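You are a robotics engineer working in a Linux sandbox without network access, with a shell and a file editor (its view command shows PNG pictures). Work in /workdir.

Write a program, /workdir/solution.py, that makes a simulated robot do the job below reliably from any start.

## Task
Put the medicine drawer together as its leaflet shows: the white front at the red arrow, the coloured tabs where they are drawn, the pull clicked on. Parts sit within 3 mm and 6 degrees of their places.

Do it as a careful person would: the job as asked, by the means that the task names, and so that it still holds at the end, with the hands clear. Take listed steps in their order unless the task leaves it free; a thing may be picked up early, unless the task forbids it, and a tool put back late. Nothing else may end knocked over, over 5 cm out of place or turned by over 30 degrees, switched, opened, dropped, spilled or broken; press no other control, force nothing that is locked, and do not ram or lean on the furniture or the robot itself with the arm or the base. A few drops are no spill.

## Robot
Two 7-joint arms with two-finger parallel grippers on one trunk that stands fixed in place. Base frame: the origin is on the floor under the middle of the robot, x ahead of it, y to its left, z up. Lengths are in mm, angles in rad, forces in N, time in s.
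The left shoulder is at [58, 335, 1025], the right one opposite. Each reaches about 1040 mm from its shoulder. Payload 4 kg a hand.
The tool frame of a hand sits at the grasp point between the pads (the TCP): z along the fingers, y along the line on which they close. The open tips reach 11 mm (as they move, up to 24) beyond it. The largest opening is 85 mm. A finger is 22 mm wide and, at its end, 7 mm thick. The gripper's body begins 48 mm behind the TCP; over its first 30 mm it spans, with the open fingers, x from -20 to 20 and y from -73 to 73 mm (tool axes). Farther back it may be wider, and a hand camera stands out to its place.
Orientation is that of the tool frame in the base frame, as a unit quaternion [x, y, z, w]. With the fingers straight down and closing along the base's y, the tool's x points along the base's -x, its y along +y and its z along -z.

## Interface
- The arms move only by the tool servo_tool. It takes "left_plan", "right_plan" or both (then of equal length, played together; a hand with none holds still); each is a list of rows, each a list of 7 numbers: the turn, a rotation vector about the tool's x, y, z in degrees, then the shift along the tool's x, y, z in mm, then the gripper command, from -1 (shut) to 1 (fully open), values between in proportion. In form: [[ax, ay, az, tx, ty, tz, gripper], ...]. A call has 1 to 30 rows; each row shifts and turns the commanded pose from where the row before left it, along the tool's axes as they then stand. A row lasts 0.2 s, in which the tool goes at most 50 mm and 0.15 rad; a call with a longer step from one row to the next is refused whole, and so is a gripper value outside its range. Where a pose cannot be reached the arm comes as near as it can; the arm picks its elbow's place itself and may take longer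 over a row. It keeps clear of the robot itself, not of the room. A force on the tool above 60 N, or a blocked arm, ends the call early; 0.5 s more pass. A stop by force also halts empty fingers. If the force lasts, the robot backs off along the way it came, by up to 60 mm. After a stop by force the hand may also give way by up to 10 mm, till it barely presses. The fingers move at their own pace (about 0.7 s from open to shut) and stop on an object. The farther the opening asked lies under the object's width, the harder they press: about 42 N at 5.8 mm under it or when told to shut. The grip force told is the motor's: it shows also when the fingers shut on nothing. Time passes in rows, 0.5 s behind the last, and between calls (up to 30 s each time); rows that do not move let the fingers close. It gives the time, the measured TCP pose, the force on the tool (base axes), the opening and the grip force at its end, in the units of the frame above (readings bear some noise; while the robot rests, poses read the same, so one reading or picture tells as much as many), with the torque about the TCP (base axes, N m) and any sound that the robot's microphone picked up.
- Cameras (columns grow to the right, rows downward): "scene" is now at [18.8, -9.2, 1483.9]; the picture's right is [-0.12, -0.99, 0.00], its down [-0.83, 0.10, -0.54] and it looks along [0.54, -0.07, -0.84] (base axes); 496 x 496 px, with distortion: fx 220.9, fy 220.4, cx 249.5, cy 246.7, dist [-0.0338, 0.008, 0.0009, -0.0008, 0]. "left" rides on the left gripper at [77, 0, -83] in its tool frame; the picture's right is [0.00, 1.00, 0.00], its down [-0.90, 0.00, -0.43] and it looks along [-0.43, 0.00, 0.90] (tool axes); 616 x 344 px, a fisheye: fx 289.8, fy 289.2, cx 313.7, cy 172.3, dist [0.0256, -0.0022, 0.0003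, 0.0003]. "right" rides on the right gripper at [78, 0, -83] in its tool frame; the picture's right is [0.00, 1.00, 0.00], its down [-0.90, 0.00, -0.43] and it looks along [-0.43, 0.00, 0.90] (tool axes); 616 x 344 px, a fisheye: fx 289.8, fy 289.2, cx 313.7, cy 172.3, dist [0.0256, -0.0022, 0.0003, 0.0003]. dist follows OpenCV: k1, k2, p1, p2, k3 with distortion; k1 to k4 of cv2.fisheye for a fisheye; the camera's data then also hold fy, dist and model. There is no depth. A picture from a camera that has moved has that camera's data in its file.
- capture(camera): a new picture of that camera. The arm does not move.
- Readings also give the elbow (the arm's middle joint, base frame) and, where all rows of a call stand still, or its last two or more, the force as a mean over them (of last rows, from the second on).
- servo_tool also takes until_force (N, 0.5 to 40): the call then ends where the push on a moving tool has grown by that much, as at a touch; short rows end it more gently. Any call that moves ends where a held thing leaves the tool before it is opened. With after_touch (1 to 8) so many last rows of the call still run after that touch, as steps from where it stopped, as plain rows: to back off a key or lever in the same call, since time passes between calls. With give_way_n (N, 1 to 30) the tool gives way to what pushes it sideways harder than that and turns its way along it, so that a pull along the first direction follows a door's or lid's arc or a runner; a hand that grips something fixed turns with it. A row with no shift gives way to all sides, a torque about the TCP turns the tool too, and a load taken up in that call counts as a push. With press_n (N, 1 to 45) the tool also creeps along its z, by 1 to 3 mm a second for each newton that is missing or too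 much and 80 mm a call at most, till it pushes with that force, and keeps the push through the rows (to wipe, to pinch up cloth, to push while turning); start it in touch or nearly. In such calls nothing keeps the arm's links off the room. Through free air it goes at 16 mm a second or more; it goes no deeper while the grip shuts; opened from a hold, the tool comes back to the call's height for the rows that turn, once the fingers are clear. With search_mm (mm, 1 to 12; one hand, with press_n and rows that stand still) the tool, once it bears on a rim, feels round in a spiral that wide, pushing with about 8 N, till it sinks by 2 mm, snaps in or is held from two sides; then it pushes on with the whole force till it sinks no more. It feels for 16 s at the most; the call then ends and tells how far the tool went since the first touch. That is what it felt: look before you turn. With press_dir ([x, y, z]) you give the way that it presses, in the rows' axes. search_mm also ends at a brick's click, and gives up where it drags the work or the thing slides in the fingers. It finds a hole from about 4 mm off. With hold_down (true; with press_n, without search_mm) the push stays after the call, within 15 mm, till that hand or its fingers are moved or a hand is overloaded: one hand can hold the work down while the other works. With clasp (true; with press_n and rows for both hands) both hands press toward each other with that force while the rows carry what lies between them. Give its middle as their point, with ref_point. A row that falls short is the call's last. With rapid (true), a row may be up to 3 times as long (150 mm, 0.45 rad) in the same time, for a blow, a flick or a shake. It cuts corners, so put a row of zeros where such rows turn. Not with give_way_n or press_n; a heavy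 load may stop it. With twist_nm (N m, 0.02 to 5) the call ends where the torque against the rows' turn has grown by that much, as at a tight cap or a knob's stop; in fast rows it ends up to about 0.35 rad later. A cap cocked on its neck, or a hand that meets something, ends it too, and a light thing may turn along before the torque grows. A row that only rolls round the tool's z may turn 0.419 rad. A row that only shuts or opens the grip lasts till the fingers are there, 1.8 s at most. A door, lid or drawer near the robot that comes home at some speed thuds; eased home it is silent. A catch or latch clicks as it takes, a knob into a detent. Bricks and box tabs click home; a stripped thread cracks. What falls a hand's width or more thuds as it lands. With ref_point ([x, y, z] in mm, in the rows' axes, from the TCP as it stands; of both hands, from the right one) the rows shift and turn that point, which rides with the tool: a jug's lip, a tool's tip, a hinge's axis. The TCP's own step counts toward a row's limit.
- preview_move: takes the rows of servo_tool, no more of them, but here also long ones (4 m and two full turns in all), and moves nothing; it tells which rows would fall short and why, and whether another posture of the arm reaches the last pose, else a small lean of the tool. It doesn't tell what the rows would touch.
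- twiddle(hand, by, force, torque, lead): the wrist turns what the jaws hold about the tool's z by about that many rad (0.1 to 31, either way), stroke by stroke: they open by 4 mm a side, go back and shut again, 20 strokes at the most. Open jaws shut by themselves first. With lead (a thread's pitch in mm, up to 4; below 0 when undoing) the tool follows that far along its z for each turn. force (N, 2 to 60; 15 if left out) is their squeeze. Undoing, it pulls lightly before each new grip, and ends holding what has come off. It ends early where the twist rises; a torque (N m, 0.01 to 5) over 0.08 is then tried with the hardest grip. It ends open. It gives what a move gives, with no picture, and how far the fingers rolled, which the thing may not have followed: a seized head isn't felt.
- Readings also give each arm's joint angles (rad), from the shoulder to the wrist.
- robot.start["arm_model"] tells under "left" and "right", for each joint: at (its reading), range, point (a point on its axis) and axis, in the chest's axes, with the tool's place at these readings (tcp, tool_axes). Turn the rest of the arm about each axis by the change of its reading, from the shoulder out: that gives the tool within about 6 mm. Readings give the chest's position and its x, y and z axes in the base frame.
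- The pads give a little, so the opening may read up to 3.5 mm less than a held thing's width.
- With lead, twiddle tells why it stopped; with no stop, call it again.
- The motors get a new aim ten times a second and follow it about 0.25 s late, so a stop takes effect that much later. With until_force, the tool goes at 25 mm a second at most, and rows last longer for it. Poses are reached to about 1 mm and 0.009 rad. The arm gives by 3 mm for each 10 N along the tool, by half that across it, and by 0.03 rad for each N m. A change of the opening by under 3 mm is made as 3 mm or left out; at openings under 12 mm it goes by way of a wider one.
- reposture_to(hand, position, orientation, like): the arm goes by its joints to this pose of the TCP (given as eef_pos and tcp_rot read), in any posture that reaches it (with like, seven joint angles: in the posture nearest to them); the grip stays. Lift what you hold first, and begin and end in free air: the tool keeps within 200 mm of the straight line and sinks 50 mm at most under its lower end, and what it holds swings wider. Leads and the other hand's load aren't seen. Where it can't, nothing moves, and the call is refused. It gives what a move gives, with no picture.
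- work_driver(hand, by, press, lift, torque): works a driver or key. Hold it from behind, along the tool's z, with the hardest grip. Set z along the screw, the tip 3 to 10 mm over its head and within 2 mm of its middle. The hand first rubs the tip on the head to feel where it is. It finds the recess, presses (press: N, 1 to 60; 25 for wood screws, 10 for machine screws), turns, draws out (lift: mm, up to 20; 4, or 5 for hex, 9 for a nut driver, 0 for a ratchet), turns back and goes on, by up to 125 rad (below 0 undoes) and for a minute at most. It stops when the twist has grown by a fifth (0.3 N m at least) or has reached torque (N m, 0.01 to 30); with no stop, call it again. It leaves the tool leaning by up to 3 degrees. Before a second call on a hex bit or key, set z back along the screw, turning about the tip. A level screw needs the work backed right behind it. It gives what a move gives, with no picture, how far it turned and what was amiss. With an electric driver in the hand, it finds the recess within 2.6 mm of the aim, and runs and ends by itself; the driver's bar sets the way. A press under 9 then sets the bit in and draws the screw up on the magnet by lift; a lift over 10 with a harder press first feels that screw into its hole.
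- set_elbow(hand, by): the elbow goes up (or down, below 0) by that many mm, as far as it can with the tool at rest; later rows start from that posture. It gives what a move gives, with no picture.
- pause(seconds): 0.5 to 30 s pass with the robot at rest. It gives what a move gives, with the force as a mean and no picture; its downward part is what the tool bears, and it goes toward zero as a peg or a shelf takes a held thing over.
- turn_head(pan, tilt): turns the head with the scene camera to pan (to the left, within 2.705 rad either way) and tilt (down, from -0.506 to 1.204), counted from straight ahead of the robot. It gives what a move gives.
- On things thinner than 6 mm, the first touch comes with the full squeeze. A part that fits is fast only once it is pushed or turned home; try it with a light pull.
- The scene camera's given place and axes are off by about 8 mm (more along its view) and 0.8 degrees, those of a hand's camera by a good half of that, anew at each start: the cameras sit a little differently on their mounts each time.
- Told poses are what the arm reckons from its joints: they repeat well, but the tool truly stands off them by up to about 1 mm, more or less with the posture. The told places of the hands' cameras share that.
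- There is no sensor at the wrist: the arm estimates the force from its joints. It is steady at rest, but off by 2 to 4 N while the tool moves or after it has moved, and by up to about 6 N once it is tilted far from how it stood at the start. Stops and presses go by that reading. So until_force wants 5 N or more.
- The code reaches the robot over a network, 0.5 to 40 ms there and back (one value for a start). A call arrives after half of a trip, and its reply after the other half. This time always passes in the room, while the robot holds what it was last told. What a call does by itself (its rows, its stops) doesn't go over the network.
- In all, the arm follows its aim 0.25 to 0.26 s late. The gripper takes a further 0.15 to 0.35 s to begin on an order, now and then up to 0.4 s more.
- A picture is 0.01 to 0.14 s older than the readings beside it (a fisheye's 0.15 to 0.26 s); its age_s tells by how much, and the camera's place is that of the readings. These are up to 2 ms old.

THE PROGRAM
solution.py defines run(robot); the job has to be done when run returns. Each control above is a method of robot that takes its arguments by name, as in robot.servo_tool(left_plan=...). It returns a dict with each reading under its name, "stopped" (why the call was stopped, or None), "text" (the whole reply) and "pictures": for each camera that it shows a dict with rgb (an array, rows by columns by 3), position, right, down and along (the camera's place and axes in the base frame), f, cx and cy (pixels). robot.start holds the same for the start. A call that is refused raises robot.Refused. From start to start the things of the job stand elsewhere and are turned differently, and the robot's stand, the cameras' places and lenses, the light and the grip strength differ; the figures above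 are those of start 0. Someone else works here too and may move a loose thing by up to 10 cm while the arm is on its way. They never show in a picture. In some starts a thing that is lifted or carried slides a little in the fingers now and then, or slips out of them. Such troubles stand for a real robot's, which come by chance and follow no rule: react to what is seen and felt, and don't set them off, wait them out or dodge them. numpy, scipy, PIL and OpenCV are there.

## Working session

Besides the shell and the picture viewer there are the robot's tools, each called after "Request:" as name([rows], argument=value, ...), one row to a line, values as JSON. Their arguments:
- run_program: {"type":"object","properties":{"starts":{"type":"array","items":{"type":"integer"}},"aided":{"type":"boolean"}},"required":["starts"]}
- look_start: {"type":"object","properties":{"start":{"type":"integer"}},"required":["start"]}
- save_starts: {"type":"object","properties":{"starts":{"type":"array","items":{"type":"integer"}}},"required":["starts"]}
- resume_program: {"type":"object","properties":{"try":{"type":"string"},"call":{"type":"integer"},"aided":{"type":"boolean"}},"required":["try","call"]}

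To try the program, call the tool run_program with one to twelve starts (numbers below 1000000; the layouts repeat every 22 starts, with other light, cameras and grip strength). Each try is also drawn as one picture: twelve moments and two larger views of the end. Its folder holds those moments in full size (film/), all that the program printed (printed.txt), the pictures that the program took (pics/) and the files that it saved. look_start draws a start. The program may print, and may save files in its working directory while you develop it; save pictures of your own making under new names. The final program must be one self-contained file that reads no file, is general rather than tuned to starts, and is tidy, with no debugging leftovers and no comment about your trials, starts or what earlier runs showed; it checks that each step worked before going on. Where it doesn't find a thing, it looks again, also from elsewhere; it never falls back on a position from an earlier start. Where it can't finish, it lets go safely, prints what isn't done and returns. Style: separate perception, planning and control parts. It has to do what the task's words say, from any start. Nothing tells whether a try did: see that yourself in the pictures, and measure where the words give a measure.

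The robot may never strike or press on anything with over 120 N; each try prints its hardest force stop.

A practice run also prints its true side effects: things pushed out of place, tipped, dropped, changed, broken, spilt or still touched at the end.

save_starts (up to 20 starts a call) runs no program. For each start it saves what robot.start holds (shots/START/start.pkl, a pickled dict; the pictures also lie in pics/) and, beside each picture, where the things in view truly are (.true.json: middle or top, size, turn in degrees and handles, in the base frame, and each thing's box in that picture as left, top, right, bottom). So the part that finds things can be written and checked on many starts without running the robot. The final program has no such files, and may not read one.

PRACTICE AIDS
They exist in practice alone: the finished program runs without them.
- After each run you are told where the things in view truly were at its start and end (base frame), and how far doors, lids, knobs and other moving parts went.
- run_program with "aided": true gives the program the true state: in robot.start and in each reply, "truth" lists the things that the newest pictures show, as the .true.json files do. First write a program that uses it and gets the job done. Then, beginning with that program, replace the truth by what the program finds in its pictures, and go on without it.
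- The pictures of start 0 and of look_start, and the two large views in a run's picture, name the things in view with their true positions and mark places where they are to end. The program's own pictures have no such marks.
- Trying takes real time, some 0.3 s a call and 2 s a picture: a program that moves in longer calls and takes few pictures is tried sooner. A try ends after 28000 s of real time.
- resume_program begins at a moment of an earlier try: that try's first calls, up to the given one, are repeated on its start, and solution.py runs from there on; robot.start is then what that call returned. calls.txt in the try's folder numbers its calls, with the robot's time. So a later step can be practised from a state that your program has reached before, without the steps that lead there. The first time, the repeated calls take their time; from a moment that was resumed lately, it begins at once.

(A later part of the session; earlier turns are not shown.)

```bash
cd /workdir && cat src/30_perception.py src/20_kit.py
```

```text
# ----------------------------------------------------------------------------
# Perception
# ----------------------------------------------------------------------------
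class View:
    """A picture with its lens and its camera's pose."""

    def __init__(self, picture, name, mount=None, hands=()):
        self.name = name
        self.rgb = picture["rgb"].astype(np.float32)
        self.smooth = cv2.GaussianBlur(self.rgb, (0, 0), 0.7)
        axes = np.array([picture["right"], picture["down"], picture["along"]], float).T
        self.told = pose(picture["position"], Rotation.from_matrix(axes).as_matrix())
        self.mount = np.eye(4) if mount is None else mount      # the camera's error on its hand
        self.error = np.eye(4)                                  # the arm's error at this pose
        self.focal = np.array([picture["f"], picture.get("fy", picture["f"])])
        self.centre = np.array([picture["cx"], picture["cy"]])
        self.dist = np.array(picture["dist"], float)
        self.fisheye = picture.get("model") == "fisheye"
        self.hands = list(hands)                                # (boxes, pose) that may hide things

    @property
    def T(self):
        return self.told @ self.mount @ self.error

    def pixels(self, local):
        """Pixels of points given in the camera's frame."""
        k = self.dist
        xy = local[..., :2]
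        if self.fisheye:
            r = np.linalg.norm(xy, axis=-1, keepdims=True) + 1e-9
            t = np.arctan2(r, local[..., 2:])
            t2 = t * t
            xy = xy / r * t * (1 + t2 * (k[0] + t2 * (k[1] + t2 * (k[2] + t2 * k[3]))))
        else:
            xy = xy / np.maximum(local[..., 2:], 1.0)
            r2 = np.minimum((xy * xy).sum(-1, keepdims=True), 4.0)
            tangent = k[[3, 2]]
            xy = (xy * (1 + r2 * (k[0] + r2 * (k[1] + r2 * k[4])))
                  + 2 * xy * (xy @ tangent)[..., None] + r2 * tangent)
        return xy * self.focal + self.centre

    def project(self, points):
        return self.pixels(carry(inverse(self.T), points))

    def inside(self, pixels, margin=5):
        size = np.array(self.rgb.shape[1::-1])
        return ((pixels > margin) & (pixels < size - 1 - margin)).all(-1)

    def sample(self, pixels, image=None):
        """Colours at an array of pixels with two leading axes."""
        pixels = pixels.astype(np.float32)
        return cv2.remap(self.smooth if image is None else image, pixels[..., 0], pixels[..., 1],
                         cv2.INTER_LINEAR, borderMode=cv2.BORDER_REPLICATE)

    def colours(self, points):
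        return self.sample(self.project(points)[None])[0]

    def sees(self, points, bodies=()):
        """Which points lie in the picture and are not hidden by a hand or body."""
        eye = self.T[:3, 3]
        seen = self.inside(self.project(points)) & ((points - eye) @ self.T[:3, 2] > 10)
        seen[seen] = in_sight(eye, points[seen], self.hands + [body.thing for body in bodies])
        return seen

    def reached(self, T):
        """The pose to command for a pose that this view shows, given the arm's error here."""
        return pose(carry(self.told @ self.mount @ inverse(self.T), T[:3, 3]), T[:3, :3])

    def rays(self):
        """The direction in which each pixel of a hand's fisheye looks."""
        rows, columns = np.indices(self.rgb.shape[:2])
        xy = (np.stack([columns, rows], axis=-1) - self.centre) / self.focal
        angles = np.linspace(0, 1.6, 200)
        spread = self.pixels(np.c_[np.sin(angles), 0 * angles, np.cos(angles)])[:, 0]
        angle = np.interp(length(xy), (spread - self.centre[0]) / self.focal[0], angles)[..., None]
        return np.concatenate([unit(xy) * np.sin(angle), np.cos(angle)], axis=-1) @ self.T[:3, :3].T

    def render(self, bodies):
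        """For each pixel the distance to the nearest body and its index; -1 for a hand or nothing."""
        rays = self.rays().reshape(-1, 3)
        depth, label = np.full(len(rays), np.inf), np.full(len(rays), -1)
        things = [(i, *body.thing) for i, body in enumerate(bodies)] + [(-1, *hand) for hand in self.hands]
        for i, boxes, T in things:
            eye, local = carry(inverse(T), self.T[:3, 3]), rays @ T[:3, :3]
            outline = np.array([[boxes[:, 0].min(0), boxes[:, 1].max(0)]])
            index = np.flatnonzero(cast(outline, eye, local) < depth)
            distance = cast(boxes, eye, local[index])
            nearer = distance < depth[index]
            depth[index[nearer]], label[index[nearer]] = distance[nearer], i
        return depth.reshape(self.rgb.shape[:2]), label.reshape(self.rgb.shape[:2])


class Edges:
    """The edge samples of one body that one view shows."""

    def __init__(self, view, body, bodies):
        self.view, self.body = view, body
        seen = view.sees(carry(body.T, body.shape.points), bodies)
        self.points, self.directions = body.shape.points[seen], body.shape.directions[seen]
        self.room = np.full(len(self.points), np.inf)           # pixels to the next edge beside it

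    def keep(self, which):
        self.points, self.directions, self.room = self.points[which], self.directions[which], self.room[which]

    def locate(self):
        """Pixels of the samples, and the edges' normals there."""
        T = inverse(self.view.T) @ self.body.T
        pixels = self.view.pixels(carry(T, self.points))
        along = unit(self.view.pixels(carry(T, self.points + 0.5 * self.directions)) - pixels)
        return pixels, np.c_[-along[:, 1], along[:, 0]]

    def profiles(self, reach):
        """How fast the colour changes across each edge, every half pixel up to reach."""
        pixels, normals = self.locate()
        offsets = np.arange(-reach - 1, reach + 1.01, 0.5)
        line = pixels[:, None] + offsets[:, None] * normals[:, None]
        along = 1.2 * np.c_[normals[:, 1], -normals[:, 0]][:, None]
        colour = sum(self.view.sample(line + s * along) for s in (-1, 0, 1)) / 3
        change = np.linalg.norm(colour[:, 2:] - colour[:, :-2], axis=2)
        return offsets[1:-1], change

    def match(self, reach):
        """Finds in the picture the edge that belongs to each sample."""
        pixels, self.normals = self.locate()
        offsets, change = self.profiles(reach)
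        inner = change[:, 1:-1]
        peaks = (inner >= change[:, :-2]) & (inner > change[:, 2:])
        peaks &= np.abs(offsets[1:-1]) <= 0.55 * self.room[:, None]
        score = peaks * np.sqrt(inner) * np.exp(-(offsets[1:-1] / reach) ** 2)
        i, j = np.arange(len(pixels)), score.argmax(1) + 1
        a, b, c = change[i, j - 1], change[i, j], change[i, j + 1]
        found = score.max(1) > 0
        self.offsets = np.where(found, offsets[j] + 0.25 * (a - c) / np.minimum(a - 2 * b + c, -1e-6), reach)
        self.targets = pixels + self.offsets[:, None] * self.normals
        self.weights = found * np.clip((b - 3) / 12, 0, 1)

    def slopes(self):
        """Misses in pixels, and their slopes by a step of the view, the body or one of its bases."""
        local = carry(inverse(self.view.T) @ self.body.T, self.points)
        pixels = self.view.pixels(local)
        g = np.stack([((self.view.pixels(local + 0.01 * e) - pixels) * self.normals).sum(1) / 0.01
                      for e in np.eye(3)], axis=1)
        slopes = {self.view: -np.c_[g, np.radians(np.cross(local, g))]}
        slopes[self.view.name] = slopes[self.view]
        for body in self.body.chain:
            T = inverse(body.T) @ self.view.T
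            along = g @ T[:3, :3].T
            slopes[body] = np.c_[along, np.radians(np.cross(carry(T, local), along))]
        return ((pixels - self.targets) * self.normals).sum(1), slopes


def visible_edges(view, bodies, wanted=None):
    """Edges of the wanted bodies in a view, without those that blur into a nearer one."""
    sets = [e for e in (Edges(view, body, bodies) for body in bodies) if len(e.points)]
    if not sets:
        return []
    pixels, normals = (np.vstack(v) for v in zip(*(e.locate() for e in sets)))
    depth = np.concatenate([np.linalg.norm(carry(e.body.T, e.points) - view.T[:3, 3], axis=1) for e in sets])
    pairs = cKDTree(pixels).query_pairs(8, output_type="ndarray")
    i, j = np.vstack([pairs, pairs[:, ::-1]]).T
    gap = np.abs(((pixels[i] - pixels[j]) * normals[i]).sum(1))
    beside = (gap > 0.4) & (np.abs((normals[i] * normals[j]).sum(1)) > 0.9)
    blurred = (gap < 2.2) & (depth[j] > depth[i] + 12)
    room = np.full(len(pixels), np.inf)
    np.minimum.at(room, i[beside & ~blurred], gap[beside & ~blurred])
    for e, own in zip(sets, np.split(room, np.cumsum([len(e.points) for e in sets]))):
        e.room = own
        e.keep(own > 2.2)
    return [e for e in sets if len(e.points) and (wanted is None or e.body in wanted)]


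class Unknown:
    """A pose that a fit may change in place, held to its first value by a spread."""

    def __init__(self, T, spread):
        self.T, self.first = T, T.copy()
        self.stiffness = 1 / np.square(np.asarray(spread, float))


ARM_ERROR = (0.8, 0.8, 0.8, 0.2, 0.2, 0.2)
MOUNT_ERROR = (5, 5, 8, 0.6, 0.6, 0.6)
PIXEL_NOISE = 1.5


def fit(views, bodies, free, reaches=(2.5, 2, 1.5), arm_error=ARM_ERROR, mounts=False, wanted=None):
    """Moves the cameras and the free bodies {body: spread} till the edges meet the pictures."""
    unknowns = {body: Unknown(body.local, spread) for body, spread in free.items()}
    for view in views:
        unknowns[view] = Unknown(view.error, arm_error)
        unknowns[view].first = np.eye(4)
        if mounts:
            unknowns[view.name] = Unknown(view.mount, MOUNT_ERROR)
    column = {key: slice(6 * i, 6 * i + 6) for i, key in enumerate(unknowns)}
    size = 6 * len(unknowns)
    for reach in reaches:
        sets = [e for view in views for e in visible_edges(view, bodies, wanted)]
        for e in sets:
            e.match(reach)
        for scale in (reach / 2, reach / 3, reach / 4):
            H, g = np.zeros((size, size)), np.zeros(size)
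            for key, unknown in unknowns.items():
                H[column[key], column[key]] = np.diag(unknown.stiffness)
                g[column[key]] = unknown.stiffness * difference(unknown.first, unknown.T)
            for e in sets:
                miss, slopes = e.slopes()
                J = np.zeros((len(miss), size))
                for key, slope in slopes.items():
                    if key in column:
                        J[:, column[key]] = slope
                weight = e.weights / (1 + (miss / scale) ** 2) / PIXEL_NOISE ** 2
                H += J.T @ (J * weight[:, None])
                g += J.T @ (weight * miss)
            step = -np.linalg.solve(H, g)
            for key, unknown in unknowns.items():
                unknown.T[:] = unknown.T @ motion(step[column[key]])


def edge_votes(views, bodies, wanted):
    """For each visible edge sample of the wanted bodies, from 0 to 1, how well the pictures confirm it."""
    votes = [np.zeros(0)]
    for e in (e for view in views for e in visible_edges(view, bodies, wanted)):
        e.match(2)
        votes.append((np.abs(e.offsets) < 0.8) * e.weights)
    return np.concatenate(votes)


def support(views, bodies, wanted):
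    votes = edge_votes(views, bodies, wanted)
    return votes.sum() / max(len(votes), 20)


def nudge(mover, views, bodies, wanted, steps):
    """Gives a body or view that one of many small steps which puts the edges on most contrast."""
    score = np.zeros(len(steps))
    for e in (e for view in views for e in visible_edges(view, bodies, wanted)):
        e.match(1)
        shifts = e.slopes()[1][mover] @ steps.T
        offsets, change = e.profiles(int(min(np.abs(shifts).max(), 60)) + 2)
        index = np.clip(np.rint((shifts - offsets[0]) * 2).astype(int), 0, len(offsets) - 1)
        score += np.take_along_axis(np.sqrt(np.minimum(change, 40)), index, axis=1).sum(0)
    reach = np.abs(steps).max(0) + 1e-9
    score *= 1 - 0.03 * np.square(steps / reach).sum(1)
    T = mover.error if isinstance(mover, View) else mover.local
    T[:] = T @ motion(steps[score.argmax()])


def plan_picture(view, frame, xs, ys):
    """The view's colours on a grid in the x-y plane of a frame, and where it shows them."""
    points = carry(frame, np.stack(np.meshgrid(xs, ys, [0.0], indexing="ij"), axis=-1)[:, :, 0])
    pixels = view.project(points)
    return view.sample(pixels), view.inside(pixels, 1)


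def find_board(view):
    """The kit's rough pose from the head camera: a green board with a pale carcass on it."""
    cell, best = 6.0, (0.0, None)
    xs, ys = np.arange(-210, 190, cell), np.arange(-350, 350, cell)
    u, v = np.meshgrid(xs, ys, indexing="ij")
    template = ((np.abs(u + 10) < 160) & (np.abs(v) < 310)).astype(np.float32)
    template[(np.abs(u - 15) < 125) & (np.abs(v) < 82)] = 0
    template[(u > -140) & (np.abs(v - 205) < 75)] *= 0.35
    template = (template - template.mean()) / (template.var() * template.size)
    wide_x, wide_y = np.arange(-500, 500, cell), np.arange(-900, 900, cell)
    for height in np.arange(630, 880, 30):
        for yaw in np.arange(-30, 31, 5):
            frame = pose((700, 0, height), turn(yaw * Z))
            colour, shown = plan_picture(view, frame, wide_x, wide_y)
            red, green, _ = np.moveaxis(colour + 1, -1, 0)
            greenness = (np.clip(np.log(green / red) / 0.3, 0, 1) * shown).astype(np.float32)
            scores = cv2.matchTemplate(greenness, template, cv2.TM_CCORR)
            i, j = np.unravel_index(scores.argmax(), scores.shape)
            if scores[i, j] > best[0]:
                best = scores[i, j], frame @ pose((wide_x[i] - xs[0], wide_y[j] - ys[0], 0))
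    return best


TAB_SPOTS = list(itertools.product((-50, 0, 50), (-36, 36)))       # on the short dividers, beside the long one
TAB_HUES = {"red": (1, 0, 0), "yellow": (0, -1, 0), "blue": (-0.5, 0.5, 0)}


def read_plan(view, frame):
    """Where the leaflet's plan from above has the tabs, as {colour: (x, y)}, if the view shows that plan."""
    colour, shown = plan_picture(view, frame, np.arange(-280, 280, 0.7), np.arange(-170, 170, 0.7))
    tint = tints(colour)
    warmth = tint[..., 0] - tint[..., 1]
    wood = ((warmth > np.median(warmth[shown]) + 0.22) & shown).astype(np.uint8)
    wood = cv2.morphologyEx(wood, cv2.MORPH_CLOSE, np.ones((7, 7)))
    signs = np.float32([(1, 1), (1, -1), (-1, -1), (-1, 1)])
    for contour in cv2.findContours(wood, cv2.RETR_EXTERNAL, cv2.CHAIN_APPROX_SIMPLE)[0]:
        corners = contour[(contour[:, 0] @ signs.T).argmax(0), 0].astype(np.float32)
        area = cv2.contourArea(contour)
        if area < 2500 or abs(cv2.contourArea(corners) / area - 1) > 0.12:
            continue
        to_picture = cv2.getPerspectiveTransform(signs * np.float32((112, -79)) + 140, corners)
        plan = cv2.warpPerspective(tint, to_picture, (280, 280), flags=cv2.WARP_INVERSE_MAP | cv2.INTER_LINEAR)
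        plan = cv2.blur(plan - np.median(plan[80:200, 50:230], axis=(0, 1)), (5, 15))
        hues = np.array([(plan[134 + y:147 + y, 128 + x:153 + x] @ np.transpose([*TAB_HUES.values()])).max((0, 1))
                         for x, y in TAB_SPOTS])
        second, best = np.sort(hues, axis=0)[-2:]
        note("plan", area, best, second, plan[140, :50, 0].min())
        if plan[140, :50, 0].min() < -0.35 and (best > second + 0.2).all():     # the pull is at its front
            return {name: TAB_SPOTS[i] for name, i in zip(TAB_HUES, hues.argmax(0))}
    return None


# ----------------------------------------------------------------------------
# The kit: shapes of its pieces and what the leaflet shows
# ----------------------------------------------------------------------------
# The kit's frame lies on the board under the carcass's middle, x toward the
# drawer's back. A part's frame lies in the middle of its lower edge, x along
# its thickness, y along its length, z up.
FLOOR, RIM = 5.0, 55.0
PLAY = 0.4
GROOVES = ((-100, 4), (-50, 2), (0, 2), (50, 2), (100, 4))     # place, half thickness


def spans(start, end, gaps):
    """What is left of a stretch when grooves (place, half thickness) are cut from it."""
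    cuts = [c + s * (half + PLAY) for c, half in gaps for s in (-1, 1)]
    return np.reshape([start, *cuts, end], (-1, 2))


def carcass_boxes():
    boxes = [box(-112, 112, -79, 79, 0, FLOOR)]
    for s in (-1, 1):
        boxes.append(box(-112, 112, s * 74, s * 79, FLOOR, RIM))
        boxes += [box(a, b, s * 70, s * 74, FLOOR, RIM) for a, b in spans(-112, 112, GROOVES)]
    return boxes


def wall_boxes(inward, height):
    """The front or back, with the groove on its inner face."""
    return ([box(-4 * inward, inward, -73.6, 73.6, 0, height)]
            + both_sides(inward, 4 * inward, 2.4, 73.6, 0, height))


def rails(x, y, half_thickness, half_length):
    inner = half_thickness + 0.5
    return [box(x + s * inner, x + s * (inner + 7), y - half_length, y + half_length, 0, 11)
            for s in (-1, 1)]


def stand_boxes():
    """The stands on the board, in which the parts wait."""
    boxes = [box(-103.8, -96.2, -257, -193, 0, 30)]
    for x, half in ((-130, 4), (-70, 4), (-10, 2), (50, 2), (110, 2)):
        boxes += rails(x, 205, half, 55)
    boxes += [box(-80, 60, -135 + s * 2.5, -135 + s * 9.5, 0, 11) for s in (-1, 1)]
    boxes += [box(x - 1.8, x + 1.8, -217, -183, 0, 22) for x in (-10, 50, 110)]
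    return boxes + rails(-20, -268, 1, 20)


CARCASS = Shape(carcass_boxes())
BOARD = Shape([box(-170, 150, -310, 310, -11, 0)], pitch=4)
STANDS = Shape(stand_boxes(), pitch=4)
BACK = Shape(wall_boxes(-1, 50), flips=[X])
FRONT = Shape(wall_boxes(1, 52) + both_sides(-4, 4, 25, 73.6, 52, 70))
SHORT = Shape([box(-2, 2, -73.6, 73.6, 23, 46)] + both_sides(-2, 2, 2.4, 73.6, 0, 23), flips=[Z])
LONG = Shape([box(-2, 2, -98.6, 98.6, 0, 23)]
             + [box(-2, 2, a, b, 23, 46) for a, b in spans(-98.6, 98.6, GROOVES[1:4])], flips=[Z])
TAB = Shape([box(-5.4, 5.4, -15, 15, 14, 32), box(-5.4, -2.4, -15, 15, 0, 14),
             box(2.4, 5.4, -15, 15, 0, 14)], pitch=1.5, flips=[Z])
PULL = Shape([box(-7.3, -4.4, -31, 31, 0, 38.5), box(4.4, 7.3, -31, 31, 21.5, 38.5),
              box(-4.4, 4.4, -24.6, 24.6, 21.5, 38.5), box(-27.4, -7.3, -31, 31, 0, 4.2),
              box(-13.3, -10.2, -21.5, 21.5, 4.2, 8.2)]
             + both_sides(-10.2, -7.3, 25.6, 31, 4.2, 25)
             + both_sides(-13.3, -10.2, 21.5, 31, 4.2, 25), pitch=1.5)
PLATE = Shape([box(-1, 1, -25, 25, 0, 36)], pitch=1.5, flips=[Z])
LETTERING = grid({0: (1.1, 2.2), 1: (15, 1), 2: (1.5, 1)})[:, :3] + 22.5 * Z    # on both faces of the plate

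TABLE = Shape([box(-400, 600, -900, 900, -60, -11)])
APRONS = [Shape([box(-195, 175, -y, y, -60, -11)]) for y in (345, 480)]     # where things that fall may lie
# Room that is left to other things on the table: low ones beside the board, tall ones behind it.
BESIDE = Shape([box(-200, 200, 350, 900, -11, 20), box(-200, 200, -900, -340, -11, 40),
                box(175, 600, -900, 900, -11, 90), box(195, 600, -900, 900, -11, 280)])

LEAFLET_AXES = turn(17 * Y) @ np.c_[-Y, Z, -X]                  # it leans back behind the board: right, up, out
LENGTHWISE = turn(90 * Z)
PARTS = {                                                       # shape, colour, pose in its stand
    "back": (BACK, "wood", pose((-70, 205, 0))),
    "front": (FRONT, "white", pose((-130, 205, 0))),
    "long divider": (LONG, "grey", pose((-10, -135, 0), LENGTHWISE)),
    "first short divider": (SHORT, "grey", pose((-10, 205, 0))),
    "second short divider": (SHORT, "grey", pose((50, 205, 0))),
    "third short divider": (SHORT, "grey", pose((110, 205, 0))),
    "red tab": (TAB, "red", pose((-10, -200, 8))),
    "yellow tab": (TAB, "yellow", pose((50, -200, 8))),
    "blue tab": (TAB, "blue", pose((110, -200, 8))),
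    "pull": (PULL, "teal", pose((-100, -225, 9))),
    "name plate": (PLATE, "cream", pose((-20, -268, 0))),
}


def kit_shape():
    """Board, carcass and the parts that stand fast in their stands, as one shape."""
    boxes = [*BOARD.boxes, *STANDS.boxes, *CARCASS.boxes]
    for shape, _, home in PARTS.values():
        if shape is not PULL:
            boxes += list(np.sort(carry(home, shape.boxes), axis=1))
    return Shape(boxes, pitch=5)


@dataclass
class Place:
    """Where a part is to end, and how it gets there from above."""
    base: Body
    local: np.ndarray
    depth: float                # from the mouth of its grooves down to its seat
    aside: float = 0.0          # how far along its x it has to come down to the mouth
    clicks: bool = False

    def at(self, height=0.0, aside=0.0):
        return self.base.T @ self.local @ pose((aside, 0, height))

    def miss(self, part):
        """The step from the seat to a part's pose, whichever way round the part may sit."""
        steps = difference(self.at(), part.T @ np.array(part.shape.symmetries))
        return steps[length(steps[:, 3:]).argmin()]

    def has(self, part):
        """Whether a part is in its grooves, at any height."""
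        step = self.miss(part)
        return length(step[:2]) < 2.4 and -3 < step[2] < self.depth - 4 and length(step[3:]) < 5


def leaflet(carcass, parts, drawn):
    """The leaflet's steps in their order, each as {part: place}; its plan has the tabs {colour: (x, y)}."""
    back, front, long, first, second, third, *tabs, pull, plate = parts.values()
    dividers = {50: first, 0: second, -50: third}

    def groove(x, R=np.eye(3)):
        return Place(carcass, pose((x, 0, FLOOR), R), RIM - FLOOR)

    def astride(x, y):
        return Place(dividers[x], pose((0, y, 32)), 14)

    return [{back: groove(100)},
            {front: groove(-100)},
            {long: groove(0, LENGTHWISE)},
            {divider: groove(x) for x, divider in dividers.items()},
            {tab: astride(*drawn[tab.colour]) for tab in tabs},
            {pull: Place(front, pose((0, 0, 30.6)), 18, clicks=True)},
            {plate: Place(pull, pose((-8.75, 0, 4.2)), 21, aside=-4)}]
```

```bash
cd /workdir && cat src/40_control.py src/10_geometry.py
```

```text
# ----------------------------------------------------------------------------
# Control
# ----------------------------------------------------------------------------
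OPEN = 85.0
UPPER_ARM, FOREARM, WRIST = 421.0, 314.4, 309.5     # the last from the wrist's centre to the TCP
REACH = 733.5                                       # from the shoulder to the wrist's centre
ELBOW_OUT = np.radians(10)
EASY_POSTURE = [-0.55, 0.2, 0.0, 1.8, -0.45, 1.1, 1.5]
CAMERA = np.array([77.5, 0, -83])
CAMERA_SLANT = 25.5


def hand_axes(heading, tilt=0.0):
    """Fingers down, the camera's side toward heading, the fingers swung that way by tilt."""
    return turn(heading * Z) @ turn(-tilt * Y) @ np.diag([1.0, -1.0, -1.0])


def heading_and_swing(R):
    """Splits a hand's axes into a heading and the swing that takes it off the vertical."""
    swing = unit(np.cross(-Z, R[:, 2])) * angle_between(-Z, R[:, 2])
    side = turn(-swing) @ R[:, 0]
    return np.degrees(np.arctan2(side[1], side[0])), swing


def tip_reach(width):
    """How far the finger tips reach beyond the TCP at an opening."""
    return 11 + 0.96 * (np.sqrt(57.5 ** 2 - (width / 2 - 5.5) ** 2) - 44)


def hand_boxes(width, spare=0.0, margin=0.0, sweep=0.0):
    """The room that the hand takes while it opens from width by spare and draws back by sweep."""
    a, b, tip = width / 2, min(width + spare, OPEN) / 2, tip_reach(width)
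    links, knuckles = max(b + 33, b / 2 + 47), max(b + 33, 63)
    boxes = np.array(both_sides(-11, 11, a, b + 7, tip - 38, tip)
                     + both_sides(-8, 8, a, b + 14, tip - 38, tip - 5)
                     + both_sides(-14, 14, a, b + 22, tip - 50, tip - 37)
                     + both_sides(-14, 14, a, b + 33, tip - 60, tip - 42)
                     + [box(-20, 20, -links, links, tip - 72, tip - 52),
                        box(-20, 20, -knuckles, knuckles, -92, tip - 70),
                        box(-38, 38, -43, 43, -142, -86), box(-47, 47, -47, 47, -355, -142),
                        box(-58, -30, -20, 20, -128, -78), box(30, 88, -46, 46, -180, -138),
                        box(30, 97, -18, 18, -120, -66)])                      # the last is the camera
    return boxes + [[-margin, -margin, -sweep], [margin, margin, 0]]


class Arm:
    """One arm: what it can reach, and its moves along straight lines."""

    def __init__(self, rig, name):
        self.rig, self.name = rig, name
        self.side = 1 if name == "left" else -1
        model = rig.readings["arm_model"][name]
        chest = pose(rig.readings["chest position"], np.array(rig.readings["chest axes"], float).T)
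        self.shoulder = carry(chest, [*model["point"][0][:2], model["point"][1][2]])
        self.mount = np.eye(4)
        self.opening = OPEN

    def read(self, key):
        return np.array(self.rig.readings[f"{self.name}_{key}"], float)

    @property
    def other(self):
        return self.rig.right if self is self.rig.left else self.rig.left

    @property
    def T(self):
        return pose(self.read("eef_pos"), Rotation.from_quat(self.read("tcp_rot")).as_matrix())

    @property
    def width(self):
        return float(self.read("width"))

    def holds(self, width, slack=0.0):
        """Whether the shut fingers have something about that wide, or wider by slack, between them."""
        return self.opening == 0 and abs(self.width - width - slack / 2) < min(0.5 * width, 4.0) + slack / 2

    def forearm(self, poses):
        """At poses of the TCP: the wrist's centre, the forearm's direction and the way that the elbow bends."""
        wrist = carry(poses, -WRIST * Z)
        along = unit(wrist - self.shoulder)
        up = unit(Z - along * along[..., 2:])
        bulge = np.cos(ELBOW_OUT) * up + np.sin(ELBOW_OUT) * self.side * np.cross(up, along)
        span = np.clip(length(wrist - self.shoulder), 150, REACH)[..., None]
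        foot = (UPPER_ARM ** 2 - FOREARM ** 2 + span ** 2) / (2 * span)
        fore = unit((span - foot) * along - np.sqrt(UPPER_ARM ** 2 - foot ** 2) * bulge)
        return wrist, fore, unit(fore * dot(fore, bulge)[..., None] - bulge)

    def joints(self, poses):
        """The arm's stretch and the wrist's twist, bend and roll at poses of the TCP."""
        wrist, fore, inward = self.forearm(poses)
        x, y, z = np.moveaxis(poses[..., :3, :3], -1, 0)
        twist = np.degrees(np.arctan2(dot(z, np.cross(fore, inward)), dot(z, inward)))
        roll = np.degrees(np.arctan2(-dot(fore, y), dot(fore, x)))
        return length(wrist - self.shoulder), twist, angle_between(fore, z), roll

    def spine(self, poses):
        """Points along the arm from the elbow to the gripper's body."""
        wrist, fore, _ = self.forearm(poses)
        return np.stack([wrist - d * fore for d in np.linspace(FOREARM, 0, 6)]
                        + [wrist + d * poses[..., :3, 2] for d in (50, 100)], axis=-2)

    def from_other(self, poses, other_poses):
        """The room between this arm's links and the other's."""
        between = self.spine(poses)[..., None, :] - self.other.spine(other_poses)[..., None, :, :]
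        return length(between).min((-1, -2)) - 130

    def slacks(self, poses):
        """How far each joint is from its end or from where the wrist would flip over."""
        stretch, twist, bend, roll = self.joints(poses)
        return np.stack([6 * (REACH - stretch), (stretch - 330) / 2, 140 - np.abs(twist),
                         2 * (114 - bend), 2 * (bend - 16), 170 - np.abs(roll)], axis=-1)

    def strain(self, poses):
        """The cost of poses: near 0 where they are easy, infinite where they are out of reach."""
        slacks = self.slacks(poses)
        return np.where(slacks.min(-1) > 0, np.exp(-np.abs(slacks)[..., None] / (20, 9)).dot((1, 4)).sum(-1), np.inf)

    def leaned(self, poses, pivot=None, limit=REACH - 8):
        """The poses, leaned about their TCP or a pivot as little as it takes to be reached."""
        pivot = poses[..., :3, 3] if pivot is None else pivot
        wrist, shoulder = carry(poses, -WRIST * Z) - pivot, self.shoulder - pivot
        r, d = length(wrist), length(shoulder)
        allowed = np.degrees(np.arccos(np.clip((r * r + d * d - limit ** 2) / (2 * r * d), -1, 1)))
        lean = np.maximum(angle_between(wrist, shoulder) - allowed, 0)
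        return turned_about(poses, pivot, unit(np.cross(wrist, shoulder)) * lean[..., None])

    def line(self, start, target, step):
        """Poses a row apart on a straight line, turning the way round that the wrist can."""
        (h0, s0), (h1, s1) = heading_and_swing(start[:3, :3]), heading_and_swing(target[:3, :3])
        shift, short = target[:3, 3] - start[:3, 3], (h1 - h0 + 180) % 360 - 180
        for spin in (short, short - 360 * np.sign(short)):
            angle = np.hypot(1.1 * spin, 1.2 * length(s1 - s0))
            count = int(max(1, np.ceil(length(shift) / step), np.ceil(angle / 7)))
            t = np.arange(1, count + 1)[:, None] / count
            poses = pose(start[:3, 3] + t * shift, turn(s0 + t * (s1 - s0)) @ hand_axes(h0 + t * spin))
            if abs(short) < 20 or np.abs(np.diff(self.joints(np.r_[[start], poses])[3])).max() < 180:
                break
        return list(poses)

    def path(self, targets, step=40.0, start=None):
        """Poses a row apart from here through the targets, with a row of rest at each corner."""
        poses = [self.T if start is None else start]
        for target in targets:
            if not near(poses[-1], target, 0.01, 0.01):
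                poses += poses[-1:] * (len(poses) > 1) + self.line(poses[-1], target, step)
        return np.array(poses)

    def row(self, step=np.zeros(6)):
        return [float(v) for v in (*step[3:], *step[:3], 2 * self.opening / OPEN - 1)]

    def rows(self, path, rest=0):
        return [self.row(difference(a, b)) for a, b in zip(path, path[1:])] + [self.row()] * rest

    def move(self, *targets, step=40.0, rest=0, **options):
        """Goes through the targets; returns why it was stopped, if it was."""
        return self.rig.play({self: self.rows(self.path(targets, step), rest)}, **options)

    def reposture(self, T):
        """Goes by the joints to a pose, with the elbow up and the wrist unwound; free air only."""
        self.rig.call("reposture_to", hand=self.name, position=T[:3, 3].tolist(), like=EASY_POSTURE,
                      orientation=Rotation.from_matrix(T[:3, :3]).as_quat().tolist())
        note("reposture", self.read("joint angles"), self.joints(T), difference(T, self.T))

    def settle(self, T, close=0.3, tries=2, rest=0):
        """Gets the hand's readings onto a pose; a small hop gets over the servo's dead band."""
        for _ in range(tries):
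            if length((T - self.T)[:2, 3]) < close and near(self.T, T, 0.8, 0.3):
                break
            self.move(shifted(T, 2 * Z), T, step=15, rest=rest)

    def grip(self, opening):
        """Sets the fingers and waits till they stand."""
        self.opening = float(np.clip(opening, 0, OPEN))
        self.rig.play({self: [self.row()] * 2})

    def press_down(self, force, rows=8):
        """Pushes straight down for a while."""
        way = [float(v) for v in -self.T[2, :3]]
        self.rig.play({self: [self.row()] * rows}, press_n=float(force), press_dir=way)


class Rig:
    """The robot: its two arms, its cameras and its latest readings."""

    def __init__(self, robot):
        self.robot, self.readings = robot, dict(robot.start)
        self.left, self.right = Arm(self, "left"), Arm(self, "right")
        self.arms = (self.left, self.right)
        self.holds = {}         # {arm: hold} for the arms that carry a part
        self.heard = ""

    @property
    def has_clicked(self):
        return "snap" in self.heard

    def call(self, name, **arguments):
        try:
            reply = getattr(self.robot, name)(**arguments)
        except self.robot.Refused as refusal:
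            raise Trouble(f"the robot refused a move: {refusal}") from refusal
        self.readings.update(reply)
        return reply

    def play(self, plans, **options):
        """Plays the rows {arm: rows} together; returns why they were stopped, if they were."""
        count = max(len(rows) for rows in plans.values())
        plans = {arm: rows + [arm.row()] * (count - len(rows)) for arm, rows in plans.items()}
        for first in range(0, count, 30):
            rows = {f"{arm.name}_plan": rows[first:first + 30] for arm, rows in plans.items()}
            reply = self.call("servo_tool", **rows, **options)
            self.heard += reply["text"]
            if any(f"({arm.name} hand): the held thing left" in reply["text"] for arm in self.holds):
                note("DROP at", [a.T[:3, 3] for a in plans])
                raise Trouble("the part slipped out of the fingers")
            if reply["stopped"]:
                return str(reply["stopped"])
        return None

    def travel(self, paths, rest=0):
        """Moves the arms along their paths {arm: poses} through free air; they have to arrive."""
        stopped = self.play({arm: arm.rows(path, rest) for arm, path in paths.items()})
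        for arm, path in paths.items():
            if not stopped and not near(arm.T, path[-1], 3, 1.5) and near(arm.T, path[-1], 40, 20):
                note("short of", difference(arm.T, path[-1]))
                stopped = arm.move(path[-1], step=15, rest=rest)
            if not near(arm.T, path[-1], 6, 3):
                note("NOT THERE", difference(arm.T, path[-1]), arm.read("joint angles"), arm.slacks(path[-1]))
                raise Trouble(f"the {arm.name} hand did not get to its place ({stopped or 'out of reach'})")

    def look(self, arm=None):
        """A view from an arm's camera, or from the head's."""
        name = arm.name if arm else "scene"
        picture = self.call("capture", camera=name)["pictures"][name]
        hands = [(hand_boxes(a.width, margin=1.5)[:-1 if a is arm else None], a.T @ pose(Z)) for a in self.arms]
        return View(picture, name, arm.mount if arm else None, hands)


"""Puts the medicine drawer together in the order of its leaflet.

One hand holds a part over its place while both hand cameras measure how it
stands to its grooves; then it is lowered by feel, let go and looked at again.
A part that has left its stand or the fingers is searched for, taken as it lies
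and, where that grasp won't do, handed to the other hand.
Lengths are in mm, angles in degrees, poses are 4 x 4 matrices in the base frame.
"""
import contextlib
import functools
import itertools
from dataclasses import dataclass

import cv2
import numpy as np
from scipy.spatial import cKDTree
from scipy.spatial.transform import Rotation


class Trouble(Exception):
    """A step did not work."""


# ----------------------------------------------------------------------------
# Geometry; most of it also takes arrays of poses
# ----------------------------------------------------------------------------
X, Y, Z = np.eye(3)
inverse = np.linalg.inv


def length(v):
    return np.linalg.norm(v, axis=-1)


def unit(v):
    return v / (length(v)[..., None] + 1e-12)


def dot(a, b):
    return (a * b).sum(-1)


def angle_between(a, b):
    return np.degrees(np.arctan2(length(np.cross(a, b)), dot(a, b)))


def turn(vector):
    """Rotation matrix of a rotation vector."""
    return Rotation.from_rotvec(np.radians(vector)).as_matrix()


def pose(position=(0, 0, 0), R=np.eye(3)):
    position = np.asarray(position, float)
    T = np.zeros(np.broadcast_shapes(position.shape[:-1], R.shape[:-2]) + (4, 4))
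    T[..., :3, :3], T[..., :3, 3], T[..., 3, 3] = R, position, 1
    return T


def carry(T, points):
    points = np.asarray(points, float)
    shift = T[..., None, :3, 3] if T.ndim > 2 and points.ndim > 1 else T[..., :3, 3]
    return points @ np.swapaxes(T[..., :3, :3], -1, -2) + shift


def motion(step):
    """Pose of a step: a shift (its first three numbers) and a turn."""
    return pose(step[..., :3], turn(step[..., 3:]))


def difference(A, B):
    """The step, in the axes of A, that takes pose A to pose B."""
    D = inverse(A) @ B
    angles = np.degrees(Rotation.from_matrix(D[..., :3, :3]).as_rotvec())
    return np.concatenate([D[..., :3, 3], angles], axis=-1)


def near(A, B, distance, angle):
    step = difference(A, B)
    return (length(step[..., :3]) < distance) & (length(step[..., 3:]) < angle)


def shifted(T, shift):
    return pose(shift) @ T


def backed(T, distance):
    """A hand's pose drawn back along its fingers."""
    return T @ pose(-distance * Z)


def turned_about(T, point, vector):
    return pose(point, turn(vector)) @ pose(-point) @ T


def grid(ranges):
    """All steps with the given (reach, spacing) on some of the six axes."""
    axes = [np.arange(-r[0], r[0] + 1e-6, r[1]) if r else [0.0] for r in map(ranges.get, range(6))]
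    return np.stack(np.meshgrid(*axes), axis=-1).reshape(-1, 6)


def box(x0, x1, y0, y1, z0, z1):
    return np.sort([[x0, y0, z0], [x1, y1, z1]], axis=0).astype(float)


def both_sides(x0, x1, y0, y1, z0, z1):
    return [box(x0, x1, y0, y1, z0, z1), box(x0, x1, -y0, -y1, z0, z1)]


def box_corners(boxes):
    return boxes[:, np.array(list(np.ndindex(2, 2, 2))), np.arange(3)]


def cast(boxes, eye, rays):
    """How far each ray goes from the eye till it enters one of the boxes."""
    enter, leave = 0.0, np.inf
    rays = np.where(np.abs(rays) < 1e-9, 1e-9, rays)
    for axis in range(3):
        a = (boxes[:, 0, axis] - eye[axis]) / rays[:, axis, None]
        b = (boxes[:, 1, axis] - eye[axis]) / rays[:, axis, None]
        enter = np.maximum(enter, np.minimum(a, b))
        leave = np.minimum(leave, np.maximum(a, b))
    return np.where(enter < leave - 1e-3, enter, np.inf).min(axis=1)


def in_sight(eye, points, things):
    """Which points are not hidden from the eye by one of the things (boxes, pose)."""
    rays, distance = unit(points - eye), length(points - eye)
    seen = np.ones(len(points), bool)
    for boxes, T in things:
        seen[seen] = cast(boxes, carry(inverse(T), eye), rays[seen] @ T[:3, :3]) > distance[seen] - 0.3
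    return seen


def gaps(boxes, poses, others, T):
    """How far boxes at each of some poses stay from other boxes at T; below 0 they overlap."""
    relative = (inverse(T) @ poses).reshape(-1, 4, 4).astype(np.float32)
    middles, other_middles = (b.mean(1).T.astype(np.float32) for b in (boxes, others))
    halves, other_halves = ((b[:, 1] - b[:, 0]).T.astype(np.float32) / 2 for b in (boxes, others))
    found = [np.zeros(0)]
    for first in range(0, len(relative), 200):
        R, shift = relative[first:first + 200, :3, :3], relative[first:first + 200, :3, 3:]
        own = np.swapaxes(R, 1, 2)
        fixed = np.broadcast_to(np.eye(3, dtype=np.float32), own.shape)
        crossed = np.cross(own[:, :, None], fixed[:, None]).reshape(-1, 9, 3)
        axes = unit(np.concatenate([own, fixed, crossed + 1e-5], axis=1))      # that may part two boxes
        apart = np.abs((axes @ R @ middles + axes @ shift)[..., None] - (axes @ other_middles)[:, :, None])
        apart -= (np.abs(axes @ R) @ halves)[..., None]
        apart -= (np.abs(axes) @ other_halves)[:, :, None]
        found.append(apart.max(1).min((1, 2)))
    return np.concatenate(found)


def directions(count):
    """Directions spread evenly over the sphere."""
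    z, angle = 1 - (2 * np.arange(count) + 1) / count, np.arange(count) * np.pi * (3 - np.sqrt(5))
    return np.c_[np.sqrt(1 - z * z)[:, None] * np.c_[np.cos(angle), np.sin(angle)], z]


SIGHTS = directions(1500)


class Shape:
    """A union of boxes, with points sampled along its edges."""

    def __init__(self, boxes, pitch=2.5, flips=()):
        self.boxes = np.array(boxes)
        self.low, self.high = self.boxes[:, 0].min(0), self.boxes[:, 1].max(0)
        self.middle, self.size = (self.low + self.high) / 2, self.high - self.low
        self.outline = np.array([[self.low, self.high]])
        self.symmetries = [self.flip(180 * axis) for axis in (np.zeros(3), *flips)]
        edges = np.vstack([self._edge(corners, axis, sides, pitch) for corners in self.boxes
                           for axis in range(3) for sides in np.ndindex(2, 2)])
        self.points, self.directions = edges[:, :3], edges[:, 3:]

    def flip(self, vector):
        """A turn of the shape about its middle."""
        return turned_about(np.eye(4), self.middle, vector)

    def lookalikes(self):
        """The turns that leave the shape's outline much as it is, but not the shape."""
        turns = [self.flip(v) for v in np.degrees(Rotation.create_group("O").as_rotvec())]
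        kept = []
        for T in sorted(turns, key=lambda T: -np.trace(T)):
            same = any(near(K @ S, T, 1, 1) for K in kept for S in self.symmetries)
            if not same and np.abs(np.abs(T[:3, :3]) @ self.size - self.size).max() < 5:
                kept.append(T)
        return kept

    def contains(self, points):
        points = points[:, None]
        return ((points > self.boxes[:, 0]) & (points < self.boxes[:, 1])).all(2).any(1)

    def _edge(self, corners, axis, sides, pitch):
        """Samples on one edge of a box, leaving out where it is only a seam."""
        a, b = (axis + 1) % 3, (axis + 2) % 3
        span = corners[1, axis] - corners[0, axis]
        count = int(np.clip(round(span / pitch), 1, 70))
        points = np.zeros((count, 3))
        points[:, axis] = corners[0, axis] + (np.arange(count) + 0.5) * span / count
        points[:, a], points[:, b] = corners[sides[0], a], corners[sides[1], b]
        aside = 0.05 * np.eye(3)
        filled = sum(self.contains(points + i * aside[a] + j * aside[b]).astype(int)
                     for i in (-1, 1) for j in (-1, 1))
        points = points[filled % 2 == 1]
        return np.c_[points, np.tile(np.eye(3)[axis], (len(points), 1))]

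    def skin(self):
        """Patches of the surface: their middles, and their areas as seen from each of the SIGHTS."""
        patches, pitch = [], np.sqrt(np.sort(self.size)[1:].prod() / 50)
        for (low, high), axis, side in itertools.product(self.boxes, range(3), (0, 1)):
            counts = np.where(np.arange(3) == axis, 1, np.ceil((high - low) / pitch)).astype(int)
            cell = (high - low) / counts
            for index in np.ndindex(*counts):
                point, normal = low + (np.array(index) + 0.5) * cell, np.eye(3)[axis] * (2 * side - 1)
                point += normal * (cell[axis] / 2 + 0.01)
                if not self.contains(point[None])[0]:
                    area = np.maximum(SIGHTS @ normal, 0) * cell.prod() / cell[axis]
                    patches.append((point, area * np.isinf(cast(self.boxes, point, SIGHTS))))
        points, areas = map(np.array, zip(*patches))
        return points, areas.T


class Body:
    """A shape and where it is believed to be; it moves along with its base."""

    def __init__(self, name, shape, local, base=None, colour=None):
        self.name, self.shape, self.colour = name, shape, colour
        self.put(local, base)

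    def put(self, local, base=None):
        self.local, self.base = local.copy(), base

    def put_at(self, T, base):
        self.put(inverse(base.T) @ T, base)

    @property
    def T(self):
        return self.base.T @ self.local if self.base else self.local

    @property
    def chain(self):
        """The body itself and all that it rests on."""
        return [self] + (self.base.chain if self.base else [])

    @property
    def thing(self):
        return self.shape.boxes, self.T

    @property
    def middle(self):
        return carry(self.T, self.shape.middle)

    @property
    def corners(self):
        return carry(self.T, box_corners(self.shape.boxes).reshape(-1, 3))


def clearance(boxes, poses, bodies, far=25.0):
    """How far boxes at each of some poses stay from the bodies, up to far."""
    poses = np.reshape(poses, (-1, 4, 4))
    least = np.full(len(poses), far)
    for body in bodies:
        close = np.flatnonzero(least > 0)
        close = close[gaps(boxes, poses[close], body.shape.outline, body.T) < least[close]]
        least[close] = np.minimum(least[close], gaps(boxes, poses[close], body.shape.boxes, body.T))
    return least
```

```bash
cd /workdir && ls dev src; cat dev/build.sh dev/drops.py dev/alike.py dev/ed.py dev/resume.sh dev/sum.sh dev/lg.sh
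```

```text
dev:
alike.py
base.py
build.sh
cal0.pkl
cal0.py
cover.py
crops.py
dims.py
dims2.py
dims3.py
drops.py
ed.py
edge.py
ex.py
explore1.py
explore2.py
explore3.py
explore4.py
explore5.py
explore6.py
explore7.py
fall.py
falls0.pkl
falls1.pkl
hooks.py
kin.py
kit0.py
lg.sh
lib.py
mont.py
o7.pkl
rect.py
resume.sh
shove_t.py
show.py
sim.py
sum.sh
t1.py
t10.py
t11.py
t12.py
t13.py
t14.py
t15.py
t2.py
t3.py
t4.py
t5.py
t6.py
t7.py
t8.py
t9.py
test_board.py
v.py
x1.py

src:
10_geometry.py
20_kit.py
30_perception.py
32_search.py
35_scene.py
40_control.py
50_plan.py
60_task.py
#!/bin/bash
cd /workdir; cat src/*.py dev/hooks.py "$@" > solution.py; python3 -m py_compile solution.py

# ---- dev: own drops, to practise the recovery
_travel = Rig.travel
_dropped = set()
def _travel2(self, paths, rest=0):
    for arm, hold in self.holds.items():
        name = hold.part.name
        if name in _dropped or len(paths[arm]) < 5: continue
        _dropped.add(name)
        rnd = np.random.default_rng(int(abs(self.robot.start['left_eef_pos'][0]) * 10) * 31 + list(PARTS).index(name) + globals().get('_SEED', 0))
        if rnd.random() > globals().get('_P', {}).get(name, 0.35): continue
        P = paths[arm][:, :3, 3]; gone = np.r_[0, np.cumsum(length(np.diff(P, axis=0)))]
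        k = int(np.clip(np.searchsorted(gone, rnd.uniform(40, 190)), 1, len(P) - 2))
        rows = {a: a.rows(p)[:k + 1] for a, p in paths.items()}
        for r in rows[arm][k - 1:]: r[6] = min(1.0, 2 * (hold.width + 14) / OPEN - 1)
        n = max(map(len, rows.values())) + 2
        self.call('servo_tool', **{a.name + '_plan': r + [[0.0] * 6 + [(r[-1] if r else a.row())[6]]] * (n - len(r)) for a, r in rows.items()})
        arm.opening = min(OPEN, hold.width + 14)
        note('OWN DROP', name, arm.T[:3, 3])
        raise Trouble('own drop')
    return _travel(self, paths, rest)
Rig.travel = _travel2
from sim import *
import lib; lib.note=note=lambda *a:0
@functools.cache
def telltale(shape):
    own=np.c_[shape.points,4*shape.directions]; odd=np.zeros(len(own),bool)
    for F in shape.lookalikes()[1:]:
        other=np.c_[carry(F,shape.points),4*np.abs(shape.directions@F[:3,:3].T)]
        odd|=cKDTree(other).query(own)[0]>1.7
    t=Shape(shape.boxes); t.points,t.directions=shape.points[odd],shape.directions[odd]; return t
def scores(views,bodies,part):
    T0=part.T; out=[]; shape=part.shape
    for F in shape.lookalikes():
        part.put(T0@F)
        fit(views,bodies,{part:RESTING},(2,1.5),STEADY,wanted=[part])
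        part.shape=telltale(shape); s=n=0
        for v in views:
            e=Edges(v,part,bodies)
            if len(e.points):
                _,ch=e.profiles(1); c=ch.max(1); s+=(np.clip(c/12,0,1)-0.5).sum(); n+=len(c)
        part.shape=shape; out.append('%.0f/%d'%(s,n))
    part.put(T0); return ' '.join(out)
for d in sorted(glob.glob('/workdir/runs/'+sys.argv[1]+'*')):
    name=None; strayed=set(); line=''
    for l in open(d+'/log.txt'):
        for k in PARTS:
            if 'PICK '+k in l: name=k
            if 'FIND '+k in l: name=k; strayed.add(k)
        if 'PICK' in l and (name in strayed or len(sys.argv)>2): print(os.path.basename(d)[4:],name[:9],line) if 0 else 0
        if '[v' in l and ('_held' in l or '_close' in l) and name and (name in strayed or len(sys.argv)>2) and name not in('pull','name plate'):
            n=int(l.split('[v')[1][:3]); views,B=vload(os.path.basename(d),n)
            if name not in B: continue
            if '_close' in l:
                rig,S,pl,views=world_from(os.path.basename(d),n); p=S.parts[name]; S.missing.add(p)
                if not S.find(views,p,1,close=True): continue
                r=scores(views,S.bodies(),p)
            else: r=scores(views,list(B.values()),B[name])
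            print(os.path.basename(d)[9:],name[:9],n,l.split('_')[1][0],r,flush=True)
def sub(f,a,b):
    f='/workdir/src/'+{'G':'10_geometry','K':'20_kit','V':'30_perception','F':'32_search','S':'35_scene','C':'40_control','P':'50_plan','T':'60_task'}[f]+'.py'
    s=open(f).read(); assert s.count(a)==1,(f,a,s.count(a)); open(f,'w').write(s.replace(a,b))
def between(f,a,b,new):
    f='/workdir/src/'+{'G':'10_geometry','K':'20_kit','V':'30_perception','F':'32_search','S':'35_scene','C':'40_control','P':'50_plan','T':'60_task'}[f]+'.py'
    s=open(f).read(); assert s.count(a)==1,(f,a,s.count(a)); i=s.index(a); j=s.index(b,i+1) if b else len(s); open(f,'w').write(s[:i]+new+s[j:])
#!/bin/bash
# resume.sh RUN CALL [extra files]
cd /workdir; f=$(ls runs/$1*/state_$2.pkl | head -1)
python3 -c "
import pickle,numpy as np
np.set_printoptions(legacy='1.25',precision=10)
print('from numpy import array\n_STATE =',pickle.load(open('$f','rb')));print('_st[\"calls\"] = $2')" > /tmp/state.py
shift; shift; dev/build.sh /tmp/state.py "$@"
#!/bin/bash
# sum.sh RUN : one block per try with the troubles, finds and picks after them
for d in /workdir/runs/$1*; do echo "== $(basename $d)"; awk '/TROUBLE|OWN DROP|DROP at|FIND|HANDOVER|REFUSED|NOT THERE|Error|CHECK \[.+\]|follow/{print} /PICK/{if(t)print} /TROUBLE/{t=1} /SEATED.*True/{t=0}' $d/log.txt | grep -v "own drop" | sed 's/\.00//g; s/^ *//; s/\([0-9]\{2,\}\)\.[0-9]*/\1/g' | cut -c1-${W:-135}; done
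#!/bin/bash
# lg.sh RUN [from-pattern] [n]
f=$(ls -d /workdir/runs/$1* | head -1)/log.txt
awk -v pat="${2:-.}" '$0~pat{p=1} p' $f | grep -v -E "shows|force on the tool changed|best of" | sed 's/\.00//g; s/^ *//' | awk '{ if ($2 ~ /^\[v/) printf " %s", $2; else printf "\n%s", $0 }' | cut -c1-${W:-185} | head -n ${3:-60}
```

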